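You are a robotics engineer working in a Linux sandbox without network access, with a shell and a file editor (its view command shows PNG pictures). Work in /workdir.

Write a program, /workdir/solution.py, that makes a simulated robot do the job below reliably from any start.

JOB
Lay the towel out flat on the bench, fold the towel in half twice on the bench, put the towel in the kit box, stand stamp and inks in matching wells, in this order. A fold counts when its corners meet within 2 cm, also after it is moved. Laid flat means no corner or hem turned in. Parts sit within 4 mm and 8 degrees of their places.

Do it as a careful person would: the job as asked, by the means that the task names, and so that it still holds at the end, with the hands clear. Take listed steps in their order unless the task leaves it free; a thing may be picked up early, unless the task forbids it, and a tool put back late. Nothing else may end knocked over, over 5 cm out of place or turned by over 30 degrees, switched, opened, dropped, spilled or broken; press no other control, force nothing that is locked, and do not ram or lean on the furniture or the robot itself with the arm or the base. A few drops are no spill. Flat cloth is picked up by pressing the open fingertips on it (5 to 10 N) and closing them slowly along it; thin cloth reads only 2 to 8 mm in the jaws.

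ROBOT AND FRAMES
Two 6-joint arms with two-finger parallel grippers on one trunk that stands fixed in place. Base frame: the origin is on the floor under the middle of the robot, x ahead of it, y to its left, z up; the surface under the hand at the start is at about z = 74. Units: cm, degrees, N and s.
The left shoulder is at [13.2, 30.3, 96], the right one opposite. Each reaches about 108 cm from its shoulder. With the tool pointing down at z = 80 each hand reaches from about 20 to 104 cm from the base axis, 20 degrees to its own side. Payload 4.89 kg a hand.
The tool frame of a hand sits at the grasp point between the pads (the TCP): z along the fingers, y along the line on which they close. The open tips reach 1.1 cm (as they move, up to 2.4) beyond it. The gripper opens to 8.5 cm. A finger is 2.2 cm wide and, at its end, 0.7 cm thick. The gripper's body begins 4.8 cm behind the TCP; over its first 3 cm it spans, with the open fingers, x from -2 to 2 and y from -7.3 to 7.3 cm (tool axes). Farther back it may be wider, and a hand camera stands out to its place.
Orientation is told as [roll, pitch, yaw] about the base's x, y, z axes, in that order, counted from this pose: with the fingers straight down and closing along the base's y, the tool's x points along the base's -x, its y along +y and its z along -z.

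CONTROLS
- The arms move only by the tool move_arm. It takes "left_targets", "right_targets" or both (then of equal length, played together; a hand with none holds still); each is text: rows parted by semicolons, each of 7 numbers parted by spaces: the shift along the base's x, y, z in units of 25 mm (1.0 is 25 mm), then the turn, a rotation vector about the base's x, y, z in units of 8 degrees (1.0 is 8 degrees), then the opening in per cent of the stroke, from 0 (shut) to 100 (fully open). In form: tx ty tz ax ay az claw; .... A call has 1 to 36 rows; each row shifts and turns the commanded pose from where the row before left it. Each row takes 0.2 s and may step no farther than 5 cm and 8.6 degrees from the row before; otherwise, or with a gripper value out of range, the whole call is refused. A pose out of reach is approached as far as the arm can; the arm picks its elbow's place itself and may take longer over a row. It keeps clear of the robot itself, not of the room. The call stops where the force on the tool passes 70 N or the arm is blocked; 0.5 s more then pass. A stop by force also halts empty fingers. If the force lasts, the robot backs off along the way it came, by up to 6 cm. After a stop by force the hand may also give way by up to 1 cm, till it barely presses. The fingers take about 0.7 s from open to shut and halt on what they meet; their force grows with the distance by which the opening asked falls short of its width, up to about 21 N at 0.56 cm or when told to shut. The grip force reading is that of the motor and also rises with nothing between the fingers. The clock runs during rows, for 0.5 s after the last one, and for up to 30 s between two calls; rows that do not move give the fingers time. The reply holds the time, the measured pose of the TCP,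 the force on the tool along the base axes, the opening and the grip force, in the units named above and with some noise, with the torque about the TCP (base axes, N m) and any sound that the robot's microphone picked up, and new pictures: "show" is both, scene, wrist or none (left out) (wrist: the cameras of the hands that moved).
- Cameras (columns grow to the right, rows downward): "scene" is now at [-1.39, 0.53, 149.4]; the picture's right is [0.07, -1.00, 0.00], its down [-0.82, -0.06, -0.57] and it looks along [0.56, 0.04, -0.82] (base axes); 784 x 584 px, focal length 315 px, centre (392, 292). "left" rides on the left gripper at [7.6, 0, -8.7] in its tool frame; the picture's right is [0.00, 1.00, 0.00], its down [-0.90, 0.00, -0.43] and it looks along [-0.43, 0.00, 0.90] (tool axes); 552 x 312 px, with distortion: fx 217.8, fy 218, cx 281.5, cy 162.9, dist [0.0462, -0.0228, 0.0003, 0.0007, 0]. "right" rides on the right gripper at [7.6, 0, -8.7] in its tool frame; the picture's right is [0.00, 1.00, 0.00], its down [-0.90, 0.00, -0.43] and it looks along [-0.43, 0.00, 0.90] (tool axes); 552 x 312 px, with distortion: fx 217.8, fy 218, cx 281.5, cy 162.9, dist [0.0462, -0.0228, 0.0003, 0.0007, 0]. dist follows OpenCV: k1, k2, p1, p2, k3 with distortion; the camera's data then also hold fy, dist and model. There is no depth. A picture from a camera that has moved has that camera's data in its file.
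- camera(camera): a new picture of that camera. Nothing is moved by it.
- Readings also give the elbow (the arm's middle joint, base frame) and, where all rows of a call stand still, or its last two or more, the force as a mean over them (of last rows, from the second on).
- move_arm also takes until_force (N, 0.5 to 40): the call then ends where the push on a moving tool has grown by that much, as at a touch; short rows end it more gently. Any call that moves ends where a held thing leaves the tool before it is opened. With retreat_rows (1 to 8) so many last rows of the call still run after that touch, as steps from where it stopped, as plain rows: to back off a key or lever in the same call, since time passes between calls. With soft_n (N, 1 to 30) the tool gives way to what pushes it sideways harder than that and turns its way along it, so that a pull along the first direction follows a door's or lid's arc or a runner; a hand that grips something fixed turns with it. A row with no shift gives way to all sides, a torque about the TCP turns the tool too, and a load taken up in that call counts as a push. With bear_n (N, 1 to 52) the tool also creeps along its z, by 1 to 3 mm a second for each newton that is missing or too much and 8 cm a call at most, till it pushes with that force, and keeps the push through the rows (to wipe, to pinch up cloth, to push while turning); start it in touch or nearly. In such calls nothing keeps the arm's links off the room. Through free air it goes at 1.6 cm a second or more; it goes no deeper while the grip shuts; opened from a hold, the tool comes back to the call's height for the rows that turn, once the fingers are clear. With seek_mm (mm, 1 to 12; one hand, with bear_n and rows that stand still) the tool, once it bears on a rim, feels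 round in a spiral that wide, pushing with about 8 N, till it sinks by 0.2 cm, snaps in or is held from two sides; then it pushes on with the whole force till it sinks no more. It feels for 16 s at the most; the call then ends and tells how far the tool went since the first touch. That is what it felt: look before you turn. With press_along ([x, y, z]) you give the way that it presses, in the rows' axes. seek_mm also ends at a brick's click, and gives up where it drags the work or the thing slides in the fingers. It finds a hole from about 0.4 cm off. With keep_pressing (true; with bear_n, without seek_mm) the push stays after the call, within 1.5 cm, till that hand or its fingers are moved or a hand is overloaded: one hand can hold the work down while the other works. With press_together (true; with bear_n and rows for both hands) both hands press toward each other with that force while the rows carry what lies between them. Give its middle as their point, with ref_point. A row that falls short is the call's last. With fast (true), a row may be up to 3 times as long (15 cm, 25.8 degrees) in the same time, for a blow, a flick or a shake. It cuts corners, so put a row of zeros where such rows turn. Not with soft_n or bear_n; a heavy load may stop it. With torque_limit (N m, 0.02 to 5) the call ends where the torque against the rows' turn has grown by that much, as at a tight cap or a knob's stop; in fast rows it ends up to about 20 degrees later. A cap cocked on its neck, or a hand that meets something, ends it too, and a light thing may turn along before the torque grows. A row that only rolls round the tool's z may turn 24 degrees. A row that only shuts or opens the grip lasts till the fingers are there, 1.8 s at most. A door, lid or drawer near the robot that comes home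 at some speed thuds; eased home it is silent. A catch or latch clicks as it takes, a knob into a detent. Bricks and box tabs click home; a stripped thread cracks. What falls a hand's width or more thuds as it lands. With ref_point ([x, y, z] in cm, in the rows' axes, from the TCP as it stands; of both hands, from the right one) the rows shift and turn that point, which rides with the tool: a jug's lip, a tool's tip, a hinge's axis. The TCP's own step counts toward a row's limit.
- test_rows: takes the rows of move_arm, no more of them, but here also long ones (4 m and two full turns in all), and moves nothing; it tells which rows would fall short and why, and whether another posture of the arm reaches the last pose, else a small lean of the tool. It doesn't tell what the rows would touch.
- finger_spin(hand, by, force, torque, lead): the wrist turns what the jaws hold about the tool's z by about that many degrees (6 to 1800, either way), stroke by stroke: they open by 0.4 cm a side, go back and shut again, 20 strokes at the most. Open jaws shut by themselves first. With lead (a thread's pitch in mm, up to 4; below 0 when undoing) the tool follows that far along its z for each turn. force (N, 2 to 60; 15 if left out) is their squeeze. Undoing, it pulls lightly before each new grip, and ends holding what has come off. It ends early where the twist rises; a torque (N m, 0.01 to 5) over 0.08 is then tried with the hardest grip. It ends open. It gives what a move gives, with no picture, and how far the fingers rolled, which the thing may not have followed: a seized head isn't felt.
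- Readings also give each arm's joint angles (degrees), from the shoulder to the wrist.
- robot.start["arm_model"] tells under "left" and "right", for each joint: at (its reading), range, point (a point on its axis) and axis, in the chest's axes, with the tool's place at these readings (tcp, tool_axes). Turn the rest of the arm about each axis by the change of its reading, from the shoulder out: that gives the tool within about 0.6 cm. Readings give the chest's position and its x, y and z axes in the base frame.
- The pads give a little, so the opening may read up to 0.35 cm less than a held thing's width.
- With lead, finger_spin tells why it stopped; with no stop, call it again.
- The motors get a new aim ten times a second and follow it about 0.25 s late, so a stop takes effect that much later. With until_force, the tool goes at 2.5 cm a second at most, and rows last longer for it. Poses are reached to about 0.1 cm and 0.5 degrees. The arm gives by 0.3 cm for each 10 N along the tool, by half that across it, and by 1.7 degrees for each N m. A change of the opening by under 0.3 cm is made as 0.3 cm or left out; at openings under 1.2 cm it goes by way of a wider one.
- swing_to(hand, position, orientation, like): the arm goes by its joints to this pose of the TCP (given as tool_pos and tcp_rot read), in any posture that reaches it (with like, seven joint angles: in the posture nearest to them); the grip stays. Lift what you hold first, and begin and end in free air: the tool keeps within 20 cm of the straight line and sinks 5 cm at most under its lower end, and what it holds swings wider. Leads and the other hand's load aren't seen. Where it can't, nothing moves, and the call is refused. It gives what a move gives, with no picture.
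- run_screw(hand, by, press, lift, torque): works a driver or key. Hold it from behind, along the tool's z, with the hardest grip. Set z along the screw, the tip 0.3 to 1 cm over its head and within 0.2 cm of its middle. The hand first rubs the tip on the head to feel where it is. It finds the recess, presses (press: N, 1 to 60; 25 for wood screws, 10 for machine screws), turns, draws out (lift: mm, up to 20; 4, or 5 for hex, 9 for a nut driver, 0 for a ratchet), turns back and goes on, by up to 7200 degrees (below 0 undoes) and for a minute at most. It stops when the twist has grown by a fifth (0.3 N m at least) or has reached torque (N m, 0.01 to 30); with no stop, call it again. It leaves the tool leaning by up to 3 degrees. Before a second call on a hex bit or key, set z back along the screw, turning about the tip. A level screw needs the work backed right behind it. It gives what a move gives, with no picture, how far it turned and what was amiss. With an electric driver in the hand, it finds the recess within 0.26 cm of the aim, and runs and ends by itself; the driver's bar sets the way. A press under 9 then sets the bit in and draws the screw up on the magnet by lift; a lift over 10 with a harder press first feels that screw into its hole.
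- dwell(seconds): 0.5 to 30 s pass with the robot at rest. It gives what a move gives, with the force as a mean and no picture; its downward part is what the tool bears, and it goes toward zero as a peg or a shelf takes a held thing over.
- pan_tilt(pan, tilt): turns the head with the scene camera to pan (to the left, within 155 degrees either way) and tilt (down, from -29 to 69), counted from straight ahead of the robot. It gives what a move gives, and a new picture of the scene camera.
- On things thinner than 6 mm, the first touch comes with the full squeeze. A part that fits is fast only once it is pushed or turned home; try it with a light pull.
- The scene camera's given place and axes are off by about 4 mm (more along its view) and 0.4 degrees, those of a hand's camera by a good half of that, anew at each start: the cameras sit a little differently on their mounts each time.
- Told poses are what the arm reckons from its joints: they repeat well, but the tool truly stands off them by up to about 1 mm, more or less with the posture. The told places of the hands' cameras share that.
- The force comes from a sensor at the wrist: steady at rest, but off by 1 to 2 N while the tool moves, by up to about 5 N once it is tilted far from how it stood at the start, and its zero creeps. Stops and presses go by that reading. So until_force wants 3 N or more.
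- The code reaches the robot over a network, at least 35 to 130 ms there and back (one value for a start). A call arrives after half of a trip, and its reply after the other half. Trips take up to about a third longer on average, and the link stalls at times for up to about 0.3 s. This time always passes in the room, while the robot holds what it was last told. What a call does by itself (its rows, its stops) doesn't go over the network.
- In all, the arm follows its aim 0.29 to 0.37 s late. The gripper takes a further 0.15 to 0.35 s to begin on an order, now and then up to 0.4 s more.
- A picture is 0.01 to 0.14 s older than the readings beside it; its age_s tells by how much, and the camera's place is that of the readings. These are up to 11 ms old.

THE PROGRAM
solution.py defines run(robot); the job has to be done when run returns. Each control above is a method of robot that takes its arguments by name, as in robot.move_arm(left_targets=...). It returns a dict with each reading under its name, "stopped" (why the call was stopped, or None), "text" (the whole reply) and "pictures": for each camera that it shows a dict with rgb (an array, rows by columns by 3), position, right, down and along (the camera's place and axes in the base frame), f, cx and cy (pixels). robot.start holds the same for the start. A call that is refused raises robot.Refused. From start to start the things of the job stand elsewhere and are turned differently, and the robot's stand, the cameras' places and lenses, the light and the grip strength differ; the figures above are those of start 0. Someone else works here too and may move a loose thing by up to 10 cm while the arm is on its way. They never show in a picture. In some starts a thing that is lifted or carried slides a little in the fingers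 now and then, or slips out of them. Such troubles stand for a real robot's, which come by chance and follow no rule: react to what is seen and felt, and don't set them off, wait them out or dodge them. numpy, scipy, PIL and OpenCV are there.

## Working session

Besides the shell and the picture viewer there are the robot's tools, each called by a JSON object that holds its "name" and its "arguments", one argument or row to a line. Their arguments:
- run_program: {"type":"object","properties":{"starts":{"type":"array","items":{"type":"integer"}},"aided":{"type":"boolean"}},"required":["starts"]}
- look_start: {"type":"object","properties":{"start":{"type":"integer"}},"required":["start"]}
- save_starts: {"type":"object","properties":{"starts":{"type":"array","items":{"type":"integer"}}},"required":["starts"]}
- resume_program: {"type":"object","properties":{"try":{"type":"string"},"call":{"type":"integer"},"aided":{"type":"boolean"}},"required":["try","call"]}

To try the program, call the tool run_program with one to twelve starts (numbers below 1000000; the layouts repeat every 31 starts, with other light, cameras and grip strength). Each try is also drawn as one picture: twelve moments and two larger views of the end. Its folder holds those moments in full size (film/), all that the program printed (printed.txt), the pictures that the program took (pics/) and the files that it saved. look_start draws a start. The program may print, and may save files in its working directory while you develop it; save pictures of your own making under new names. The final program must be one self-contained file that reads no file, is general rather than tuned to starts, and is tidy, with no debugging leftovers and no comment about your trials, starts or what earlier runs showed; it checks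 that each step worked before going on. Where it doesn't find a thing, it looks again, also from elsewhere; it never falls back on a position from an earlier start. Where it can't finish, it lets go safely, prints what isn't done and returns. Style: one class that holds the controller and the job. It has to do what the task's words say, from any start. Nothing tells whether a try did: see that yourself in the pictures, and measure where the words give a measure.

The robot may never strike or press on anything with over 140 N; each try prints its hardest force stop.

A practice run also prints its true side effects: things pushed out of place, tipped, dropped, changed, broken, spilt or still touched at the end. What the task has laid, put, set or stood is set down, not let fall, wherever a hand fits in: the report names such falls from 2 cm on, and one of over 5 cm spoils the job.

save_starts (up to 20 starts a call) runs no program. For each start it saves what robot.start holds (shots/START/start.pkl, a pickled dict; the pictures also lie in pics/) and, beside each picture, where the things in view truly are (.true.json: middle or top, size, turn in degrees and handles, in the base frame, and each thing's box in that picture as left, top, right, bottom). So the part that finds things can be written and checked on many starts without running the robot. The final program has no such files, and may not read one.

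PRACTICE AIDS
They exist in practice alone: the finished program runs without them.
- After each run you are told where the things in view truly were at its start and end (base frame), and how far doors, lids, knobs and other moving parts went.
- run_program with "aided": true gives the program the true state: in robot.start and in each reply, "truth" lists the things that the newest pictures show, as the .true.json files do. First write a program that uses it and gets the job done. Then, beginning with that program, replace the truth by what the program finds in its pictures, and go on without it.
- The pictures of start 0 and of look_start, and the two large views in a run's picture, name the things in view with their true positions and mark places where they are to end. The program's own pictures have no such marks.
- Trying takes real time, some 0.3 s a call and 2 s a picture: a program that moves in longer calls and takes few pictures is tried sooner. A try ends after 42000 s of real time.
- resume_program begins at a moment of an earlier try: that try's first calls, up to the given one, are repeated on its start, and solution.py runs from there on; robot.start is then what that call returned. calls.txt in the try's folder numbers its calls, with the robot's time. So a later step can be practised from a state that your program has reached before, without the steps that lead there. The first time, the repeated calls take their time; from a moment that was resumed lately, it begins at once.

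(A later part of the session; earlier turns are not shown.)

```bash
cd /workdir; cat src/20_see.py src/30_survey.py
```

```text
    # ------------------------------------------------------------------ cameras

    def picture(self, camera):
        return self.prepared(camera, self.call("camera", camera=camera)["pictures"][camera])

    def prepared(self, camera, raw):
        """A picture with its corrected camera, and a mask of the pixels that aren't robot."""
        axes = np.array([raw["right"], raw["down"], raw["along"]], float)
        picture = SimpleNamespace(
            rgb=self.balanced(raw["rgb"], self.wood_seen[camera]), axes=axes,
            position=np.asarray(raw["position"]) + self.mount_error[camera] @ axes,
            focal=np.array([raw["f"], raw.get("fy", raw["f"])]),
            centre=np.array([raw["cx"], raw["cy"]]) - 0.5, dist=raw.get("dist", np.zeros(5)))
        picture.clear = np.ones(picture.rgb.shape[:2], np.uint8)
        ball = self.unit([point for point in np.ndindex(3, 3, 3) if point != (1, 1, 1)]
                         - np.ones(3))
        for hand in HANDS:
            if hand == camera:
                solids = self.own_fingers(hand)
            else:
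                solids = [sphere[:3] + 1.25 * sphere[3] * ball
                          for sphere in self.body(hand, self.pose(hand), self.width(hand))]
            for solid in solids:
                pixels = self.project(picture, solid)
                pixels = pixels[np.isfinite(pixels).all(axis=1)].astype(np.int32)
                if len(pixels) > 2:
                    cv2.fillConvexPoly(picture.clear, cv2.convexHull(pixels), 0)
        return picture

    def balanced(self, rgb, earlier):
        """The picture with its colour cast taken out, so that wood always looks alike.

        `earlier` collects how the wood looked to this camera, to tell it from the walls.
        """
        rgb = np.array(rgb, np.float32)
        red, green, blue = np.moveaxis(rgb, -1, 0)
        unclipped = green * np.minimum((green + 4) / (blue + 4), 1.2)
        red += np.clip((red - 240) / 12, 0, 1) * np.maximum(unclipped - red, 0)
        some = rgb[::3, ::3].reshape(-1, 3)
        warmth = self.warmth(some)
        least = max(self.warmth(np.median(earlier, axis=0)) - 0.13, 0.16) if earlier else 0.16
        wood = some[(warmth > least) & (warmth < 0.62) & (some[:, 1] > 70)]
        if len(wood) > 600:
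            earlier.append(160 * np.median(wood / wood[:, 1:2], axis=0))
        return rgb * np.float32(160 * WOOD / earlier[-1]) if earlier else rgb

    def own_fingers(self, hand):
        """Corner points of convex solids that cover a hand's fingers, for its own camera."""
        pose, half = self.pose(hand), self.width(hand) / 2
        short = self.shortening(2 * half)
        pad = [(half - 0.25, short - 0.25), (half + 1.2, short - 0.25),
               (half - 0.25, short + 4), (half + 2.0, short + 4)]
        link = [(half - 0.8, short + 3.5), (3.0 + 1.28 * half, short + 4.5 - 0.3 * half), (half + 4.2, 9), (-0.1, 9)]
        return [pose[:3] + self.turn_of(pose).apply([(x, sign * y, z) for y, z in outline
                                                     for x in (-depth, depth)])
                for sign in (-1, 1) for outline, depth in ((pad, 1.3), (link, 2.1))]

    @staticmethod
    def project(picture, points):
        """Pixels of base-frame points; NaN for those far outside the view."""
        local = (np.asarray(points, float) - picture.position) @ picture.axes.T
        depth = np.where(local[..., 2] > 0.5, local[..., 2], np.nan)
        x, y = local[..., 0] / depth, local[..., 1] / depth
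        k1, k2, p1, p2, k3 = picture.dist
        r = np.minimum(x * x + y * y, 2.6)
        gain = 1 + r * (k1 + r * (k2 + r * k3))
        bent = np.stack([x * gain + 2 * p1 * x * y + p2 * (r + 2 * x * x),
                         y * gain + 2 * p2 * x * y + p1 * (r + 2 * y * y)], axis=-1)
        return picture.centre + picture.focal * np.clip(bent, -30, 30)

    def sample(self, picture, points):
        """The colours that a picture shows at a 2-D array of points, and which it really sees."""
        pixels = np.nan_to_num(self.project(picture, points), nan=-9.0).astype(np.float32)
        rgb = cv2.remap(picture.rgb, pixels, None, cv2.INTER_LINEAR, borderMode=cv2.BORDER_REPLICATE)
        return rgb, cv2.remap(picture.clear, pixels, None, cv2.INTER_NEAREST) > 0

    @staticmethod
    def grid(bounds, cell, z):
        """A level raster of points: rows run along x and columns along y."""
        x, y = np.mgrid[bounds[0]:bounds[1]:cell, bounds[2]:bounds[3]:cell]
        return SimpleNamespace(origin=np.array([bounds[0], bounds[2]]), cell=cell,
                               points=np.dstack([x, y, np.full_like(x, z)]))

    def grid_around(self, point, half, cell, z):
        return self.grid((point[0] - half, point[0] + half, point[1] - half, point[1] + half),
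                         cell, z)

    @staticmethod
    def read(grid, layer, points):
        """Values of a raster at base-frame points."""
        index = (np.asarray(points)[..., :2] - grid.origin) / grid.cell
        values = ndimage.map_coordinates(layer, index.reshape(-1, 2).T, order=1, mode="nearest")
        return values.reshape(index.shape[:-1])

    @staticmethod
    def warmth(rgb):
        """Red over blue, in logs: high on wood, near zero on the towel, below it on stripes."""
        return np.log((rgb[..., 0] + 4.0) / (rgb[..., 2] + 4.0))

    @staticmethod
    def ink_strength(rgb, ink):
        """How strongly each pixel shows an ink's colour; above zero counts as that colour."""
        red, green, blue = np.moveaxis(np.log(rgb + 12.0), -1, 0)
        return {"red": np.minimum(red - green - 0.36, 1.5 * (red - green) - (red - blue) - 0.05),
                "yellow": np.minimum(2 * green - blue - red - 0.18, red - green + 0.12),
                "green": np.minimum(green - red - 0.09, 3 * (green - blue) - 0.15),
                "blue": np.minimum(blue - red - 0.25, 3 * (blue - green) - 0.3)}[ink]

    @staticmethod
    def disc(radius):
        return cv2.getStructuringElement(cv2.MORPH_ELLIPSE, (2 * radius + 1, 2 * radius + 1))

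    def tidied(self, mask, opened, closed=0):
        mask = cv2.morphologyEx(mask.astype(np.uint8), cv2.MORPH_CLOSE, self.disc(closed))
        return cv2.morphologyEx(mask, cv2.MORPH_OPEN, self.disc(opened)) > 0

    @staticmethod
    def largest(mask, weight=None):
        labels, count = ndimage.label(mask)
        if not count:
            return np.zeros(mask.shape, bool)
        sizes = ndimage.sum(mask if weight is None else weight, labels, range(1, count + 1))
        return labels == 1 + np.argmax(sizes)

    def fingertip_pixels(self, picture):
        """Middle column, spacing and top row of the wide-open fingertips; None if unclear."""
        found = []
        for sign in (-1, 1):
            column, row = (picture.centre + [76 * sign, 38]).astype(int)
            patch = picture.rgb[row - 25:row + 40, column - 30:column + 30]
            shade = cv2.GaussianBlur(1.6 * patch[..., 0] - patch[..., 2], (0, 0), 0.7)
            shade = cv2.resize(shade, None, fx=4, fy=4, interpolation=cv2.INTER_CUBIC)
            dark = self.largest(self.tidied(shade < np.percentile(shade, [10, 70]).mean(), 4))
            x, y, wide, _ = cv2.boundingRect(dark.astype(np.uint8))
            found.append((column - 30.5 + (x + wide * (sign < 0)) / 4, row - 25.5 + y / 4, y))
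        (u0, v0, top0), (u1, v1, top1) = found
        if abs(v0 - v1) > 1.6 or abs(u1 - u0 - 151) > 12 or min(top0, top1) < 8:
            return None
        return (u0 + u1) / 2, u1 - u0, (v0 + v1) / 2

    def calibrate(self, hand, pictures):
        """Find how a hand's camera sits on its mount from where it sees its own fingertips."""
        seen = [tips for tips in map(self.fingertip_pixels, pictures) if tips]
        if not seen:
            return
        column, spacing, row = np.median(seen, axis=0)
        focal, centre = pictures[0].focal, pictures[0].centre
        depth = STROKE * focal[0] / spacing
        self.mount_error[hand] = np.array([(centre[0] - column) / focal[0] * depth,
                                           1.76 - (row - centre[1]) / focal[1] * (depth - 0.6),
                                           12.25 - depth])

    def viewpoint(self, hand, target, distance, yaws):
        """The most upright pose whose camera has the target in view, clear of the fingers."""
        outward = self.unit(target[:2] - self.arms[hand].base[:2])
        for lean in range(0, 75, 3):
            for yaw in yaws:
                pose = self.at(target, 0.0, yaw, lean * outward)
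                sight, mount = self.turn_of(pose).apply([[0.15, 0, -0.99], CAMERA_MOUNT])
                pose[:3] = np.append(target[:2], BENCH_Z) - distance * sight - mount
                pose[2] = max(pose[2], BENCH_Z + 9)
                if self.comfortable(hand, pose):
                    return pose
        return pose

    # ------------------------------------------------------------------ the bench

    def survey(self):
        self.bench = self.map_room()
        self.towel_near = self.bench.towel
        self.find_kit(self.bench.kit)
        self.mark_obstacles()
        self.site = self.choose_site()

    def map_room(self):
        """Map the bench with all cameras, from more places until it shows the towel and the kit."""
        pictures = {camera: [self.picture(camera)] for camera in (*HANDS, "scene")}
        for ahead, spread, pan in ((60.0, 0.0, 25.0), (66.0, 12.0, -25.0), (52.0, -8.0, 50.0)):
            places = {hand: (ahead, self.robot.start[hand + "_tool_pos"][1] + 6) for hand in HANDS}
            places["left"] += np.array([0, spread])
            self.travel({hand: self.at(places[hand], BENCH_Z + 42, -70 * SIDE[hand])
                         for hand in HANDS}, opening=STROKE)
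            reply = self.call("pan_tilt", pan=pan, tilt=48.0)
            pictures["scene"].append(self.prepared("scene", reply["pictures"]["scene"]))
            for hand in HANDS:
                pictures[hand].append(self.picture(hand))
                self.calibrate(hand, pictures[hand])
            bench = self.map_bench(sum(pictures.values(), []))
            if bench.towel is not None and bench.kit is not None:
                return bench
        raise RuntimeError("the towel or the kit is nowhere to be seen")

    def map_bench(self, pictures):
        """Join pictures into a top view: the bench top, the towel, the kit and other things."""
        grid = self.grid(ROOM, 0.5, BENCH_Z)
        seen, cold, vivid, inked = (np.zeros(grid.points.shape[:2]) for _ in range(4))
        for picture in pictures:
            rgb, valid = self.sample(picture, grid.points)
            rgb = cv2.GaussianBlur(rgb, (0, 0), 0.7)
            warmth = self.warmth(rgb)
            seen += valid
            cold += valid & (warmth < WOOD_WARMTH - 0.18)
            vivid += valid & (warmth > WOOD_WARMTH + 0.35)
            inked += valid & (np.maximum(self.ink_strength(rgb, "red"),
                                         self.ink_strength(rgb, "green")) > 0)
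        wooden = self.largest(self.tidied((seen > 0) & (cold <= 0.25 * seen), 7))
        edges = self.edges_of(grid, wooden)
        inside = self.within(grid, edges)
        heap = self.largest(self.tidied((inside > 1.5) & (cold > 0.6 * seen), 2))
        kit = (inked > 0) & (inside > 1.5)
        return SimpleNamespace(
            grid=grid, edges=edges, inside=inside, back=edges[0][0], depth=edges[0][1],
            left=edges[1][0], brink=edges[1][1],
            clutter=self.tidied((vivid > 0.5 * seen) & (inside > 1.5), 2),
            towel=grid.points[heap][:, :2].mean(axis=0) if heap.sum() > 250 else None,
            kit=np.median(grid.points[kit][:, :2], axis=0) if kit.sum() > 40 else None)

    def edges_of(self, grid, wooden):
        """Outward way and distance of each edge of the wooden top, the far one first."""
        if not wooden.any():
            raise RuntimeError("the bench is nowhere to be seen")
        points = grid.points[..., :2]
        rim = points[wooden & ~ndimage.binary_erosion(wooden)]
        rim = rim[(rim[:, 0] < ROOM[1] - 2) & (rim[:, 1] > ROOM[2] + 2)]

        def crowding(angle):
            counts = [np.bincount((rim @ self.toward(angle + turn) + 300).astype(int))
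                      for turn in (0, 90)]
            return sum((count ** 2).sum() for count in counts)

        angle, edges = max(np.arange(-45, 45, 0.5), key=crowding), []
        for turn in (0, 90, 180, 270):
            way = self.toward(angle + turn)
            counts, bins = np.histogram(points[wooden] @ way, np.arange(-200.25, 200, 0.5))
            counts = ndimage.uniform_filter1d(counts.astype(float), 3)
            edge = bins[1:][counts > 0.3 * np.percentile(counts[counts > 1], 75)].max()
            edges.append((way, edge + 1.2 * min(way[0], 0)))
        return edges

    @staticmethod
    def within(grid, edges):
        """How far each cell of the map is from the nearest edge of the bench, or from the robot."""
        return np.min([grid.points[..., 0] - ROOM[0] - 5,
                       *(edge - grid.points[..., :2] @ way for way, edge in edges)], axis=0)

    def find_brink(self, near):
        """Measure the bench's left edge, level with a point, from above.  Gives the picture taken."""
        bench = self.bench
        foot = near + (bench.brink - near @ bench.left) * bench.left
        self.travel({"left": self.overhead("left", foot - 5 * bench.left, 0.0)}, opening=STROKE)
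        picture, across = self.picture("left"), np.arange(-4.0, 8.0, 0.05)
        rgb, valid = self.sample(picture, [[[*foot + along * bench.back + out * bench.left, BENCH_Z]
                                            for out in across] for along in np.arange(-9, 9.1, 0.5)])
        warmth = valid.all(axis=1) @ np.maximum(self.warmth(rgb), 0.1)
        bench.brink += across[ndimage.gaussian_filter1d(warmth, 3, order=1).argmin()]
        bench.edges[1] = bench.left, bench.brink
        bench.inside = self.within(bench.grid, bench.edges)
        return picture

    def round_things(self, picture, grid, ink, radius, hollow):
        """Middles of an ink's rings (hollow) or caps that a picture shows on a level plane."""
        rgb, valid = self.sample(picture, grid.points)
        strength = cv2.GaussianBlur(self.ink_strength(rgb, ink), (0, 0), 0.08 / grid.cell)
        mask = ((strength > 0) & valid).astype(np.float32)
        reach = int((radius + 0.7) / grid.cell)
        distance = grid.cell * np.hypot(*np.mgrid[-reach:reach + 1, -reach:reach + 1])
        filled = (distance < radius - 0.1) & (distance > (radius - 0.55) * hollow - 0.01)
        around = (distance > radius + 0.25) & (distance < radius + 0.7)
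        core = distance < 1.3
        kernel = filled / filled.sum() - 0.6 * around / around.sum() - hollow * core / core.sum()
        match = cv2.filter2D(mask, -1, kernel.astype(np.float32), borderType=cv2.BORDER_CONSTANT)
        match = cv2.GaussianBlur(match, (0, 0), 0.1 / grid.cell)
        best = np.unravel_index(match.argmax(), match.shape)
        return grid.points[best][:2] if match[best] > (0.45 if hollow else 0.62) else None

    def box_in(self, picture, near):
        """The kit box, placed by its rings or the pots in them; None unless three show."""
        low, high = (self.grid_around(near, 28, 0.1, z) for z in (WELL_Z, TRAY_Z + POT_HEIGHT - 0.4))
        rings = {rank: self.round_things(picture, high, ink, CAP_RADIUS, False) if ink in self.done
                 else self.round_things(picture, low, ink, RING_RADIUS, True)
                 for rank, ink in enumerate(INKS)}
        rings = {rank: ring for rank, ring in rings.items() if ring is not None}
        if len(rings) < 3:
            return None
        slope, first = np.polyfit(list(rings), list(rings.values()), 1)
        if (abs(np.linalg.norm(slope) - WELL_PITCH) > 0.3
                or any(self.gap(first + rank * slope, ring) > 0.4 for rank, ring in rings.items())):
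            return None
        along = -self.unit(slope)
        across = self.leftward(along)
        middle = first + 1.5 * slope
        wells = {ink: middle + (1.5 - rank) * WELL_PITCH * along for rank, ink in enumerate(INKS)}
        wells["stamp"] = wells["red"] + STAMP_PITCH * along
        centre = wells["yellow"] + 0.2 * along + 10.9 * across
        return SimpleNamespace(along=along, across=across, wells=wells, centre=centre,
                               bay=centre + 3.3 * across)

    def views_over(self, near):
        """Pictures of the bench round a point, by the right hand from one place after another."""
        for aside, distance, yaw in (((0, 0), 40, 90), ((0, -10), 50, 90), ((-6, 4), 46, 45),
                                     ((6, 10), 54, 90)):
            self.travel({"right": self.viewpoint("right", near + aside, distance, [yaw])})
            yield self.picture("right")

    def find_kit(self, near):
        """Place the box and the pots; the stamp is first looked for amid the pots."""
        for picture in self.views_over(near):
            self.box = self.box or self.box_in(picture, near)
            grid = self.grid_around(near, 32, 0.1, TRAY_Z + POT_HEIGHT)
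            for ink in INKS:
                cap = self.round_things(picture, grid, ink, CAP_RADIUS, False)
                if cap is not None:
                    self.parts.setdefault(ink, cap)
            if self.box and len(self.parts) == len(INKS):
                self.parts["stamp"] = np.median(list(self.parts.values()), axis=0)
                return
        raise RuntimeError("the kit box or a pot was not found")

    def find_box(self):
        near = self.box.wells["yellow"]
        for picture in self.views_over(near):
            box = self.box_in(picture, near)
            if box:
                self.box = box
                return
        raise RuntimeError("the kit box was not found")

    def depth_in_box(self, points):
        axes = np.column_stack([self.box.along, self.box.across])
        return BOX_HALF - np.abs((points[..., :2] - self.box.centre) @ axes).max(axis=-1)

    def depth_in_bay(self, points):
        axes = np.column_stack([self.box.along, self.box.across])
        return (BAY_HALVES - np.abs((points[..., :2] - self.box.bay) @ axes)).min(axis=-1)

    def mark_obstacles(self):
        """Add to the map how far each cell is from the box, the tray and other things."""
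        points = self.bench.grid.points[..., :2]
        taken = self.bench.clutter | (self.depth_in_box(points) > 0)
        pots = np.array(list(self.parts.values()))
        axes = np.linalg.svd(pots - pots.mean(axis=0))[2].T
        taken |= ((points @ axes > (pots @ axes).min(axis=0) - [2.8, 3.5])
                  & (points @ axes < (pots @ axes).max(axis=0) + [2.8, 3.5])).all(axis=2)
        self.bench.clear = self.bench.grid.cell * (ndimage.distance_transform_edt(~taken)
                                                   - ndimage.distance_transform_edt(taken))

    def clearance(self, points):
        return self.read(self.bench.grid, self.bench.clear, points)

    def on_bench(self, points):
        return self.read(self.bench.grid, self.bench.inside, points)

    def elbow_room(self, points):
        """How far a point on the bench is from other things, or from slipping off its edge."""
        return np.minimum(self.clearance(points), self.on_bench(points) + 1.2)

    def footing(self, points):
        """The least room round these points, if they are all on the bench or all in the bay."""
        return max(self.elbow_room(points).min(), self.depth_in_bay(points).min())

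    def choose_site(self):
        """The free part of the bench where both hands get at the spread towel best."""
        centres = self.bench.grid.points[::2, ::2, :2].reshape(-1, 2)
        centres = centres[np.minimum(self.clearance(centres), self.on_bench(centres)) > 16]
        if not len(centres):
            raise RuntimeError("there is no room to spread the towel")
        best = None
        for angle in range(-45, 46, 5):
            ahead, left = self.toward(angle), self.toward(angle + 90)
            outline = centres[:, None] + PATCH * [TOWEL_LONG, TOWEL_SHORT] @ [left, ahead]
            margins = [self.clearance(outline).min(axis=1) - 1.5,
                       self.on_bench(outline).min(axis=1) - 3.5,
                       self.bench.depth - (outline @ self.bench.back).max(axis=1) - 7.0]
            for hand in HANDS:
                side = centres + SIDE[hand] * (TOWEL_LONG / 2 - 1) * left
                near, far = (side + way * (TOWEL_SHORT / 2 - 1) * ahead for way in (-1, 1))
                x, y = (near - self.arms[hand].base[:2]).T
                margins += [self.clearance(near) - 4.0, 31 + 29 * SIDE[hand] * np.arctan2(y, x)]
                margins += [0.6 * (103.0 - np.linalg.norm(corner - self.arms[hand].base[:2], axis=1))
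                            for corner in (near, far)]
            score = -np.exp(-0.6 * np.array(margins)).sum(axis=0) - 1e-4 * abs(angle)
            if best is None or score.max() > best.score:
                best = SimpleNamespace(score=score.max(), centre=centres[score.argmax()],
                                       ahead=ahead, left=left, angle=float(angle))
        return best

    def on_site(self, ahead, left):
        return self.site.centre + ahead * self.site.ahead + left * self.site.left
```

```bash
cd /workdir; cat src/55_smooth.py src/70_parts.py; cat dev/build.sh; cat tmp/r_pat.py | head -60
```

```text
    # ------------------------------------------------------------------ smoothing

    def smooth_out(self, shape, tolerance):
        """Sweep out turned edges while that helps.  Gives the outline, and whether it is flat."""
        if not self.well_placed(shape) and self.slide(shape):
            shape = self.find_towel()
        totals = [np.inf, np.inf]
        while True:
            shape = self.scan(shape)
            if not self.lies_open(shape):
                return shape, False
            flaws = [flaw for flaw in self.flaws_of(shape) if flaw.size > 0.75]
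            flat = all(flaw.size < tolerance for flaw in flaws)
            totals.append(sum(flaw.size for flaw in flaws))
            if not flaws or totals[-1] > 0.8 * totals[-2 if flat else -3]:
                return shape, flat
            self.iron(flaws)

    def well_placed(self, shape):
        """Whether an open towel lies clear on the bench, with room for the hands at its corners."""
        room = min(self.clearance(shape.outline).min(), self.on_bench(shape.outline).min() - 1)
        return self.gap(shape.centre, self.site.centre) < 1.5 or (
            room > 1.0 and all(self.plan_pair(pair, -side) for side, pair in self.corners_of(shape).items()))

    def flaws_of(self, shape):
        """Where an open towel's corners and sides should end, which way, and how much they lack."""
        box = self.box_round(shape)
        lacks = np.maximum(np.tile([TOWEL_SHORT, TOWEL_LONG], 2) - box.sides - 0.6, 0)
        for i, (corner, size) in enumerate(zip(box.corners, box.missing)):
            along = self.unit(box.corners[i - 3] - corner)
            out = -self.leftward(along)
            crease = shape.outline[np.linalg.norm(shape.outline - corner, axis=1) < 1.1 * size + 0.1]
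            yield SimpleNamespace(point=corner, size=size,
                                  out=self.unit(corner - crease.mean(axis=0) + 0.3 * (out - along)))
            way, notch = ((shape.outline - corner) @ np.column_stack([along, -out])).T
            lack = np.interp(way, [0, box.sides[i]], [lacks[i - 1], lacks[i - 3]])
            ends = np.linspace(5, box.sides[i] - 5, 3 + i % 2)
            for first, last in zip(ends, ends[1:]):
                own = (way > first) & (way < last) & (notch < 12)
                worst = np.argmax(np.where(own, notch - 0.05 * abs(way - (first + last) / 2), -np.inf))
                yield SimpleNamespace(point=corner + way[worst] * along + lack[worst] * out, out=out,
                                      size=0.7 * (notch[worst] + lack[worst]))

    def pressings(self, hand, points):
        """The ways for the shut fingertips to go from point to point on the bench without turning."""
        now, heading = self.pose(hand)[3], self.heading(points[1] - points[0])
        lean = 1.05 * max((self.leaned(hand, self.at(point, BENCH_Z + 2, 0.0))[4:6] for point in points),
                          key=np.linalg.norm)
        for turn in (-90, 90, 0, 180):
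            pose = self.unwound(hand, self.at(points[0], BENCH_Z, heading + turn, lean))
            pose[2] += abs(self.turn_of(pose).as_matrix()[2, :2]) @ FINGERTIP_HALVES
            last = self.shifted(pose, points[1] - points[0])
            if all(self.comfortable(hand, end, 0.4) and self.headroom(end, 0.0) > 0.6
                   for end in (pose, last)):
                yield SimpleNamespace(pose=pose, last=last,
                                      cost=(turn % 180 == 0) + abs(pose[3] - now) / 300)

    def iron(self, flaws):
        """Share flaws out between the hands, and work on two at a time where there is room."""
        queues = {hand: [] for hand in HANDS}
        for flaw in flaws:
            leftish = (flaw.point - self.site.centre) @ self.site.left > 0
            for hand in HANDS if leftish else HANDS[::-1]:
                stands = list(self.ironing_stands(hand, flaw))
                if stands:
                    queues[hand].append(stands)
                    break
        while any(queues.values()):
            options = {hand: queue[0] for hand, queue in queues.items() if queue}
            stands = self.cheapest(options, STROKE) or self.cheapest(dict([options.popitem()]), STROKE)
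            self.iron_at(stands)
            for hand in stands:
                queues[hand].pop(0)

    def ironing_stands(self, hand, flaw):
        """The poses in which a hand's wide open fingers straddle a turned edge."""
        crease, behind = flaw.point - flaw.size * flaw.out, max(3.7 - flaw.size, flaw.size - 1.2)
        for swing in (0, 20, -20, 38, -38):
            out = self.toward(self.heading(flaw.out) + swing)
            for pose in self.stances(hand, crease - behind * out, out, 0.0, 6.0):
                cost = abs(swing) + np.hypot(*pose[4:6]) + abs(pose[3] - self.pose(hand)[3]) / 30
                yield SimpleNamespace(pose=pose, out=out, cost=cost, flaw=flaw)

    def iron_at(self, stands):
        """Pin the cloth with one finger, and sweep it outward with the other."""
        roll = self.roll_over(-HOVER, 1.2)
        self.touch_down({hand: stand.pose - [*3.0 * stand.out, 0, 0, *roll * stand.out]
                         for hand, stand in stands.items()}, dict.fromkeys(stands, 1.2))
        self.stroke({hand: stand.out for hand, stand in stands.items()}, 7.2, 5, (1, 8, 4), -HOVER)
        self.lift(stands, 7, step=1.5, opening=STROKE)

    def slide(self, shape):
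        """Press on both ends of the open towel and slide it onto the site.  False if it can't."""
        corners = self.box_round(shape).corners
        middle, left = corners.mean(axis=0), self.unit([1, 1, -1, -1] @ corners)
        leading = np.sign((self.site.centre - middle) @ self.site.ahead)
        for lead, half in product((9 * leading, 0, -9 * leading), (18, 13)):
            if self.shove({hand: [middle - lead * self.leftward(left) + SIDE[hand] * half * left,
                                  self.on_site(lead, SIDE[hand] * half)] for hand in HANDS}):
                self.laid = [self.on_site(*np.array([-self.leftward(left), left]) @ (place - middle))
                             for place in self.laid]
                self.towel_near = self.site.centre
                return True
        return False

    def shove(self, tracks):
        """Press shut fingertips on the cloth and slide them from point to point, if the arms can."""
        stands = self.cheapest({hand: list(self.pressings(hand, track)) for hand, track in tracks.items()}, 0.0)
        if stands:
            self.travel({hand: self.raised(stand.pose, 0.9) for hand, stand in stands.items()},
                        over=BENCH_Z + 8, opening=0.0)
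            self.play({hand: self.pose(hand) + np.outer([0, 1, 1], stand.last - stand.pose)
                       for hand, stand in stands.items()}, [4, 13, 1], bear_n=4, press_along=[0, 0, -1])
            self.lift(stands, 7)
        return bool(stands)
    # ------------------------------------------------------------------ stamp and inks

    def view_from(self, point, height, yaw):
        """A picture by the right hand, with its camera straight above a point."""
        pose = self.at(point + 7.6 * self.toward(yaw), BENCH_Z + height, yaw)
        self.travel({"right": pose}, over=BENCH_Z + min(height, 12))
        return self.picture("right")

    def edge_slopes(self, picture, grid):
        """Softly normalised brightness gradients on a level plane, away from the pots."""
        rgb, valid = self.sample(picture, grid.points)
        inked = np.max([self.ink_strength(rgb, ink) for ink in INKS], axis=0) > 0
        usable = ndimage.binary_erosion(valid & ~self.tidied(inked, 10), iterations=3)
        light = cv2.GaussianBlur(np.log(rgb.sum(axis=2) + 30), (0, 0), 0.08 / grid.cell)
        slopes = np.dstack(np.gradient(light, grid.cell)) * usable[..., None]
        return slopes / (np.linalg.norm(slopes, axis=2, keepdims=True) + 0.15)

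    def stamp_in(self, pictures, near, half):
        """Middle and yaw of the stamp: where block, knob and green dot fit in all pictures."""
        cell, yaws = 0.1, np.arange(-45, 45, 3)
        dot, block, knob = (self.grid_around(near, half, cell, TRAY_Z + height)
                            for height in (1.5, BLOCK_HEIGHT, STAMP_HEIGHT - 0.9))

        def beside(layer, by):
            shift = np.float32([[1, 0, -by[1] / cell], [0, 1, -by[0] / cell]])
            return cv2.warpAffine(np.float32(layer), shift, layer.shape[::-1])

        def square_fit(slopes, yaw):
            sides = []
            for out in (self.toward(yaw), self.toward(yaw + 90)):
                end = np.round(17 * self.leftward(out)[::-1]).astype(int)
                line = cv2.line(np.zeros((41, 41), np.float32), 20 - end, 20 + end, 1)
                edge = np.sqrt(abs(cv2.filter2D(slopes @ out, -1, line / line.sum())))
                sides += [beside(edge, sign * STAMP_SIDE / 2 * out) for sign in (-1, 1)]
            return np.mean(sides, axis=0) ** 2

        fit, green = 0.0, 0.0
        for picture in pictures:
            slopes = self.edge_slopes(picture, knob)
            fit += np.mean([beside(abs(slopes @ out) - abs(slopes @ self.leftward(out)),
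                                   KNOB_RADIUS * out)
                            for out in map(self.toward, range(0, 360, 15))], axis=0)
            slopes = self.edge_slopes(picture, block)
            fit = fit + np.array([square_fit(slopes, yaw) for yaw in yaws])
            rgb, valid = self.sample(picture, dot.points)
            mask = valid & (self.ink_strength(cv2.blur(rgb, (3, 3)), "green") > -0.15)
            pots = cv2.dilate(np.uint8(self.tidied(mask, 13)), self.disc(12)) > 0
            green = np.maximum(green, cv2.blur(np.float32(mask & ~pots), (9, 9)))
        fit = fit / len(pictures) + 0.3 * np.array(
            [np.max([beside(green, STAMP_SIDE / 2 * self.toward(yaw + turn))
                     for turn in (0, 90, 180, 270)], axis=0) for yaw in yaws])
        fit[:, self.depth_in_box(block.points) > -1] = 0
        best = np.unravel_index(fit.argmax(), fit.shape)
        return (block.points[best[1:]][:2], yaws[best[0]], fit[best])

    def find_stamp(self):
        near = self.parts["stamp"]
        for height, half in ((10, 9), (16, 16), (10, 9)):
            pictures = [self.view_from(near + aside, height, 90.0)
                        for aside in ((6, -9), (-6, -9), (0, -1))]
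            middle, yaw, fit = self.stamp_in(pictures, near, half)
            if fit > 0.68:
                if self.gap(middle, near) < 3:
                    return middle, yaw
                near = middle
        raise RuntimeError("the stamp was not found")

    def find_pot(self, ink):
        near = self.parts[ink]
        for height, yaw in ((9, 0.0), (28, 90.0), (9, 0.0), (38, 45.0), (9, 0.0)):
            picture = self.view_from(near - (height > 9) * 6 * self.toward(yaw), height, yaw)
            grid = self.grid_around(near, height, 0.04 if height == 9 else 0.1, TRAY_Z + POT_HEIGHT)
            cap = self.round_things(picture, grid, ink, CAP_RADIUS, False)
            if cap is not None:
                if height == 9 and self.gap(cap, near) < 1.2:
                    return cap
                near = cap
        raise RuntimeError(f"the {ink} pot was not found")

    def find_well(self, name):
        """Look straight down on a well's ring; the stamp's well lies beyond the red one."""
        for _ in range(3):
            ink = "red" if name == "stamp" else name
            ring = self.box.wells[ink]
            picture = self.view_from(ring, 9, self.heading(self.box.along))
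            found = self.round_things(picture, self.grid_around(ring, 5, 0.03, WELL_Z), ink,
                                      RING_RADIUS, True)
            if found is not None and self.gap(found, ring) < 0.6:
                return self.box.wells[name] + found - ring
            self.find_box()
        raise RuntimeError(f"the well for the {name} was not found")

    def finger_room(self, name, yaw):
        """How far from a part's middle the fingers are clear of other parts and box walls."""
        for reach in np.arange(2.0, 5.0, 0.2):
            fingers = self.parts[name] + np.outer([-reach, reach], self.toward(yaw + 90))
            if (abs(self.depth_in_box(fingers)).min() < 0.5
                    or any(self.gap(finger, place) < 2.1 for finger in fingers
                           for other, place in self.parts.items() if other != name)):
                break
        return reach

    def clasp(self, point, height, yaw, size, play=2.0):
        """Come down round a part and shut the right hand.  True if it feels the right size."""
        pose = self.at(point, TRAY_Z + height, yaw)
        self.travel({"right": self.shifted(pose, z=TRAY_Z + 7)}, over=TRAY_Z + 7, opening=size + play)
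        return self.move({"right": [pose]}, step=1.0, until_force=5) and self.squeeze(size)

    def squeeze(self, size):
        openings = [*np.linspace(self.opening["right"], size - 0.6, 6)[1:], 0, 0]
        self.opening["right"] = 0.0
        self.send({"right": [[0, 0, 0.004 * (-1) ** row, 0, 0, 0, 100 * opening / STROKE]
                             for row, opening in enumerate(openings)]})
        return abs(self.width("right") - size + 0.05) < 0.3

    def let_go_of_part(self, z=TRAY_Z + 9):
        self.set_jaws(["right"], min(self.width("right") + 0.7, STROKE))
        self.go({"right": [self.shifted(self.pose("right"), z=z)]}, step=2.0)

    def pick_stamp(self):
        """Square the block to the hand, then grip the knob with the tips resting on the block."""
        self.parts["stamp"], yaw = self.find_stamp()
        upright = self.heading(self.box.along)
        yaw = upright + self.wrap(yaw - upright, 90)
        yaw, crosswise = sorted((yaw, yaw + 90), key=lambda a: -min(self.finger_room("stamp", a), 3.8))
        if self.finger_room("stamp", crosswise) > 3.1:
            self.clasp(self.parts["stamp"], 1.6, crosswise, STAMP_SIDE, play=1.1)
            self.parts["stamp"] = self.pose("right")[:2]
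            self.let_go_of_part()
        if not self.clasp(self.parts["stamp"], 1.2, yaw, STAMP_SIDE):
            return False
        pose = self.pose("right")
        self.let_go_of_part(TRAY_Z + BLOCK_HEIGHT + 0.9)
        self.set_jaws(["right"], 2 * KNOB_RADIUS + 0.45)
        self.move({"right": [self.shifted(pose, z=TRAY_Z + BLOCK_HEIGHT - 0.8)]}, step=0.2, until_force=3)
        return self.squeeze(2 * KNOB_RADIUS)

    def pick_pot(self, ink):
        self.parts[ink] = self.find_pot(ink)
        yaw = max(self.heading(self.box.along) + np.array([0, 20, -20, 45, -45, 90]),
                  key=lambda a: min(self.finger_room(ink, a), 3.8))
        return self.clasp(self.parts[ink], GRIP_HEIGHT[ink], yaw, 2 * CAP_RADIUS)

    def set_down(self, name, goal):
        """Carry the held part just clear of all else, and lower it until it touches."""
        start = self.pose("right")
        way = np.linspace(start[:2], goal[:2], 20)
        tops = [PART_HEIGHT[other] for other, place in self.parts.items()
                if other != name and np.linalg.norm(way - place, axis=1).min() < 5.2]
        z = TRAY_Z + GRIP_HEIGHT[name] + max([BOX_DEPTH, *tops]) + 1.3
        self.go({"right": [self.shifted(start, z=z)]}, step=2.0)
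        self.go({"right": [self.shifted(goal, z=z)]}, step=3.0)
        self.move({"right": [self.shifted(goal, z=goal[2] + 2.5), self.shifted(goal, z=goal[2] - 0.8)]},
                  step=0.35, until_force=3.5)

    def insert(self, name, well):
        """Put the held part into its well; if it won't go in, put it back where it stood."""
        home = self.pose("right")
        deep = TRAY_Z + GRIP_HEIGHT[name] + 0.8
        self.set_down(name, self.at(well, TRAY_Z + GRIP_HEIGHT[name], self.heading(self.box.along)))
        if self.pose("right")[2] > deep:
            self.send({"right": [[0] * 7] * 3}, bear_n=6, seek_mm=3)
        if self.pose("right")[2] > deep:
            self.set_down(name, home)
            return False
        self.parts[name] = self.pose("right")[:2]
        return True

    def top_felt(self, point, expected):
        """The height at which the shut fingertips meet something under them."""
        pose = self.at(point, expected + 2.6, self.pose("right")[3])
        self.go({"right": [pose]}, opening=0.0)
        self.move({"right": [self.shifted(pose, z=expected - 0.8)]}, step=0.3, until_force=4)
        felt = self.pose("right")[2]
        self.go({"right": [self.shifted(pose, z=BENCH_Z + 10)]})
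        return felt

    def seat(self, name):
        """Stand the stamp or a pot in its well, and feel that it is down."""
        top = TRAY_Z + PART_HEIGHT[name]
        for _ in range(4):
            self.opening["right"] = STROKE
            well = self.find_well(name)
            held = self.pick_stamp() if name == "stamp" else self.pick_pot(name)
            placed = held and self.insert(name, well)
            self.let_go_of_part()
            if placed and abs(self.top_felt(self.parts[name], top) - top) < 0.3:
                return
        raise RuntimeError(f"the {name} is not in its well")

#!/bin/bash
# usage: build.sh [wrapper files]
cd /workdir; cat src/*.py > dev/core.py; cat dev/core.py "$@" > solution.py; python3 -m py_compile solution.py
OPS=''
@resumed
def run(j):
    j.limit=5000; T0=time.time()
    way=j.toward(90.6); hem=np.array([way[1],-way[0]]); A=np.array([[*way,0],[*hem,0],[0,0,1]]); O=np.array([*j.pose('left')[:2]+way-2.2*hem,74.1]); order=[2,1,0,3]; H='right'
    W=lambda x,y:O[:2]+x*way+y*hem
    def C(): return ((np.array(j.truth['towel']['own_corners'])-O)@A.T)[order]
    def K(tag):
        k=C(); F=lambda v:' '.join('%.1f'%x for x in v); D=k[:,None]-k[None]
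        print(tag,j.n,'x',F(k[:,0]),'y',F(k[:,1]),'z',F(k[:,2]),'gap %.1f/%.1f'%(np.linalg.norm(D[...,:2],axis=2).max(),np.linalg.norm(D,axis=2).max()),'top %.1f'%(j.truth['towel']['top_z']-74),j.width(H))
    def free():
        j.move({H:[j.raised(j.pose(H),7)]},step=2.5); K('free')
    def look():
        k=C().mean(0); j.travel({H:j.at(W(k[0]+3,k[1]-3),74+12,180)},over=80,opening=8.5); j.picture(H)
    def down(p,yaw,op):
        yaw=90+j.wrap(yaw-90,180); P=j.at(p,74,yaw); j.opening[H]=op; j.move({H:[j.shifted(j.pose(H),z=80),j.shifted(P,z=80),j.shifted(P,z=76-(op>3))]}); j.move({H:[j.shifted(P,z=72)]},step=.4,ease=1,until_force=3.5); return j.pose(H)
    def up(): j.move({H:[j.raised(j.pose(H),5)]})
    def slide(by,f=3): j.play({H:[j.shifted(j.pose(H),by)]},[max(3,int(np.linalg.norm(by)/.5))],bear_n=f)
    def pat_long(over=0.):
        k=C(); y0=k[:,1].max()+1.5; down(W(k[:,0].max()+1.2,y0),j.heading(hem)+90,0); slide((k[:,1].min()+.7-over-y0)*hem); K(' long'); slide(2*hem); up(); K('long')
    def pat_short(over=0.):
        k=C(); x0=k[:,0].min()-1.5; down(W(x0,k[:,1].min()-1.2),j.heading(way)+90,0); slide((k[:,0].max()-.7+over-x0)*way); K(' short'); slide(-2*way); up(); K('short')
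    def squeeze(h,to,lift=0):
        k=C(); m=(k[:,:2].max(0)+k[:,:2].min(0))/2; u=j.unit(m); p=m-(h-1.1)*u; out=u[0]*way+u[1]*hem
        down(W(*p),j.heading(out),8.0); j.stroke({H:0*way},to,4,(2,9,3)); K(' squeezed'); j.picture(H)
        if lift:
            P=j.pose(H); j.move({H:[j.shifted(j.raised(P,lift),-.15*lift*out)]},step=2); K(' lifted'); j.picture('scene'); j.move({H:[j.raised(P,.3)]},step=1.5); K(' lowered')
        j.stroke({H:0*way},7.5,2,(1,5,2)); up(); K('opened')
    def press(x,y,by=(0,0),f=10):
        down(W(x,y),90,0); slide(by[0]*way+by[1]*hem+1e-3,f); K(' pressed'); up(); K('press %s'%((x,y,by),))
    j.picture('scene'); K('start')
    exec(OPS,dict(globals(),**locals()))
    print(time.strftime('%T',time.gmtime(T0)),time.strftime('%T',time.gmtime()))
```

```bash
cd /workdir; ls runs | tail -5; cat > tmp/seq2.py <<'E'
import sys,pickle,glob,re,numpy as np
np.set_printoptions(precision=1,suppress=True,linewidth=200)
for r in sys.argv[1:]:
    d=glob.glob('runs/*%s*'%r)[0]; L=open(d+'/log.txt').read().split('\n'); names={l.split()[0]:l.split()[3] for l in L if l[:1].isdigit() and len(l.split())>3}
    print('\n'.join(l[:170] for l in L if l[:4] in('>> K','>> P')))
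    m=re.search(r'>\[(.*?)\] c',[l for l in L if l[:4]=='>> P'][0]); e=eval(m[1]); w=np.array([np.cos(np.radians(e[2])),np.sin(np.radians(e[2]))]); A=np.array([[*w,0],[-w[1],w[0],0],[0,0,1]]); O=[e[0],e[1],74.1]
    f=open(d+'/states.pkl','rb'); S=[]
    while 1:
        try: S.append(pickle.load(f))
        except EOFError: break
    for n,c,s,t,_ in S[-7:]:
        K=(np.array(t['towel']['own_corners'])-O)@A.T
        print(n,names.get(str(n),'')[-16:],'x',K[:,0],'y',K[:,1],'z',K[:,2],'top %.1f'%(t['towel']['top_z']-74),(np.array(s['left_tool_pos'])-O)@A.T)
E
python3 tmp/seq2.py 096 097 098; grep -l brink dev/*.py tmp/*.py old/* 2>/dev/null | head
```

```text
094_start25
095_start25
096_start25
097_start25
098_start11
>> PLAN [69.9, 10.7, 255.6]>[57,22,91] c3.5 sense -1/-1 span 13.0 drop 21.8 [90,-14,-14,-50] [90,14,14,-40]
>> K f2.start 19 r -0.2 -0.3 -0.0  0.4 t  0.4  0.2 -0.3 -0.3 at 23.6 17.3 z  0.4  0.0  0.0  0.0 | 47.5/47.5 | top 0.9 w 8.12 8.01
>> K f2.pin 30 r -0.3 -0.2  0.1  0.4 t  1.2  0.8 -1.0 -1.0 at 20.2 17.7 z  0.4  0.0  0.0  0.0 | 40.6/40.6 | top 4.5 w 0.49 0.38
>> K f2.hang 34 r  0.3 -0.0 -0.1 -0.2 t  0.5 -0.6 -0.1  0.2 at 21.0 18.5 | 3.4/3.4 | top 26.3 w 0.49 0.38
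>> K f2.laid 39 r -0.4  0.0  0.2  0.2 t  0.5 -0.6 -0.3  0.4 at 20.7 18.9 z  0.0  0.0  0.1  0.2 | 1.2/1.2 | top 4.1 w 0.45 0.38
>> K f2.see 43 r -0.4  0.0  0.2  0.2 t  0.5 -0.6 -0.3  0.4 at 20.7 18.9 z  0.0  0.0  0.1  0.2 | 1.2/1.2 | top 1.9 w 1.85 1.78
37 swing_down/carry x [-29.9 -30.  -28.6 -32.2] y [ -9.9  -9.5 -10.6 -10.1] z [3.  2.7 3.  3.3] top 26.4 [-29.   -7.   26.2]
38 /swing_down/play x [-25.4 -25.4 -24.3 -25.3] y [-11.  -10.5 -11.2 -11.6] z [0.1 0.  0.  0.2] top 18.2 [-17.5  -7.   18. ]
39 /draw_down/carry x [-20.6 -20.7 -19.7 -20.2] y [-10.   -9.6 -10.4 -10.5] z [0.1 0.  0.  0.2] top 4.1 [ 2.2 -7.3  3.9]
40 left x [-20.6 -20.7 -19.7 -20.2] y [-10.   -9.6 -10.4 -10.5] z [0.1 0.  0.  0.2] top 4.1 [ 2.2 -7.3  3.9]
41 right x [-20.6 -20.7 -19.7 -20.2] y [-10.   -9.6 -10.4 -10.5] z [0.1 0.  0.  0.2] top 4.1 [ 2.2 -7.3  3.9]
42 e_ridge/set_jaws x [-20.6 -20.7 -19.7 -20.2] y [-10.   -9.6 -10.4 -10.5] z [0.1 0.  0.  0.2] top 4.0 [ 2.2 -7.3  3.9]
43 release_ridge x [-20.6 -20.7 -19.7 -20.2] y [-10.   -9.6 -10.4 -10.5] z [0.1 0.  0.  0.2] top 1.9 [13.3 -7.2 15.1]
>> PLAN [69.9, 10.7, 255.6]>[57,22,91] c3.5 sense -1/-1 span 13.0 drop 21.8 [90,-14,-14,-50] [90,14,14,-40]
>> K f2.start 17 r -0.1 -0.2  0.0  0.4 t  0.4  0.2 -0.3 -0.3 at 23.6 17.3 z  0.3  0.0  0.0  0.0 | 47.4/47.4 | top 0.9 w 8.22 8.19
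>> K f2.pin 28 r -0.0  0.1 -0.2  0.2 t  1.0  0.5 -0.8 -0.7 at 19.7 18.1 z  0.3  0.0  0.0  0.0 | 39.8/39.8 | top 5.1 w 0.38 0.38
>> K f2.hang 30 r -0.8  0.6  0.1  0.1 t  0.4 -0.4 -0.2  0.3 at 20.4 19.0 | 3.3/3.4 | top 26.8 w 0.38 0.38
>> K f2.see 35 r -1.0  0.2  0.4  0.3 t  1.5 -1.1 -0.5  0.1 at 20.1 19.2 z  0.0  0.0  0.0  0.2 | 2.8/2.8 | top 2.9 w 1.78 1.78
29 fly x [-32.1   2.7   2.1 -32.3] y [-16.5 -27.9 -28.1 -16.8] z [0.  0.  0.3 0. ] top 9.0 [-13.4 -19.5   8.2]
30 fly/carry x [-36.4 -36.4 -35.2 -38.5] y [-10.  -10.1 -10.  -10.3] z [3.1 2.6 4.2 3.4] top 26.8 [-36.4  -6.9  26. ]
31 swing_down/carry x [-29.9 -29.9 -28.7 -32. ] y [-10.2 -10.2 -10.2 -10.6] z [3.2 2.8 4.4 3.6] top 26.9 [-29.   -7.   26.1]
32 /swing_down/play x [-26.4 -26.3 -23.  -26.4] y [-11.  -10.3 -11.  -11.3] z [0.  0.  0.  0.1] top 18.8 [-17.5  -7.   18. ]
33 /draw_down/carry x [-20.2 -20.5 -18.  -19.9] y [-10.3  -9.7 -11.1 -10.8] z [0.  0.  0.  0.1] top 4.4 [ 2.1 -7.3  3.8]
34 e_ridge/set_jaws x [-20.3 -20.5 -18.  -19.9] y [-10.3  -9.7 -11.1 -10.8] z [0.  0.  0.  0.2] top 4.6 [ 2.1 -7.3  3.8]
35 release_ridge x [-20.3 -20.5 -18.  -19.9] y [-10.3  -9.7 -11.1 -10.8] z [0.  0.  0.  0.2] top 2.9 [13.4 -7.2 15.1]
>> PLAN [72.0, 5.7, 267.0]>[50,30,147] c3.8 sense 1/0 span 12.8 drop 21.8 [90,14,14,30] [-90,-7,-7,40]
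>> K f2.start 15 r -0.2  0.1 -0.2  0.3 t  0.3 -0.3  0.2 -0.2 at 23.7 16.5 z  0.0  0.0  0.0  0.1 | 47.9/47.9 | top 1.0 w 8.17 8.21
>> K f2.pin 26 r -0.9  0.2  0.1  0.5 t  1.2 -0.1 -0.4 -0.6 at 19.9 17.0 z  0.0  0.2  0.0  0.1 | 40.9/40.9 | top 4.6 w 0.46 0.46
>> K f2.hang 28 r -0.4  0.4 -0.1  0.1 t  0.6 -0.3 -0.6  0.3 at 21.0 18.1 | 1.8/1.9 | top 26.3 w 0.46 0.46
>> K f2.see 33 r -1.0  0.2  0.3  0.4 t  1.1 -0.3 -0.9  0.0 at 20.1 18.8 z  0.2  0.0  0.0  0.2 | 2.4/2.4 | top 2.0 w 1.82 1.79
27 fly x [-48.8 -29.7 -29.5 -48.3] y [ 20.4 -12.3 -12.7  18.8] z [0.2 0.  0.1 0. ] top 8.6 [-25.6  11.9   8.2]
28 fly/carry x [-36.5 -36.6 -37.9 -36. ] y [ 9.7  9.2 10.  10. ] z [2.2 2.4 2.8 3.4] top 26.3 [-36.4  -6.8  26.1]
29 swing_down/carry x [-30.2 -30.2 -32.  -29.3] y [10.   9.5 10.2 10.3] z [2.4 2.6 3.1 3.6] top 26.4 [-29.   -6.8  26. ]
30 /swing_down/play x [-25.5 -26.1 -26.2 -23.5] y [11.  10.7 11.6 11.2] z [0.  0.  0.  0.2] top 18.3 [-17.4  -6.7  17.8]
31 /draw_down/carry x [-20.  -20.4 -20.  -18.2] y [10.4 10.  10.8 10.8] z [0.  0.  0.2 0.2] top 4.4 [ 1.4 -6.8  4.4]
32 e_ridge/set_jaws x [-20.  -20.4 -20.  -18.2] y [10.4 10.  10.8 10.8] z [0.  0.  0.2 0.2] top 4.1 [ 1.4 -6.8  4.4]
33 release_ridge x [-20.  -20.4 -20.  -18.2] y [10.4 10.  10.8 10.8] z [0.  0.  0.2 0.2] top 2.0 [ 4.  -8.4  8.7]
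dev/core.py
tmp/e46.py
tmp/e46b.py
tmp/why.py
```

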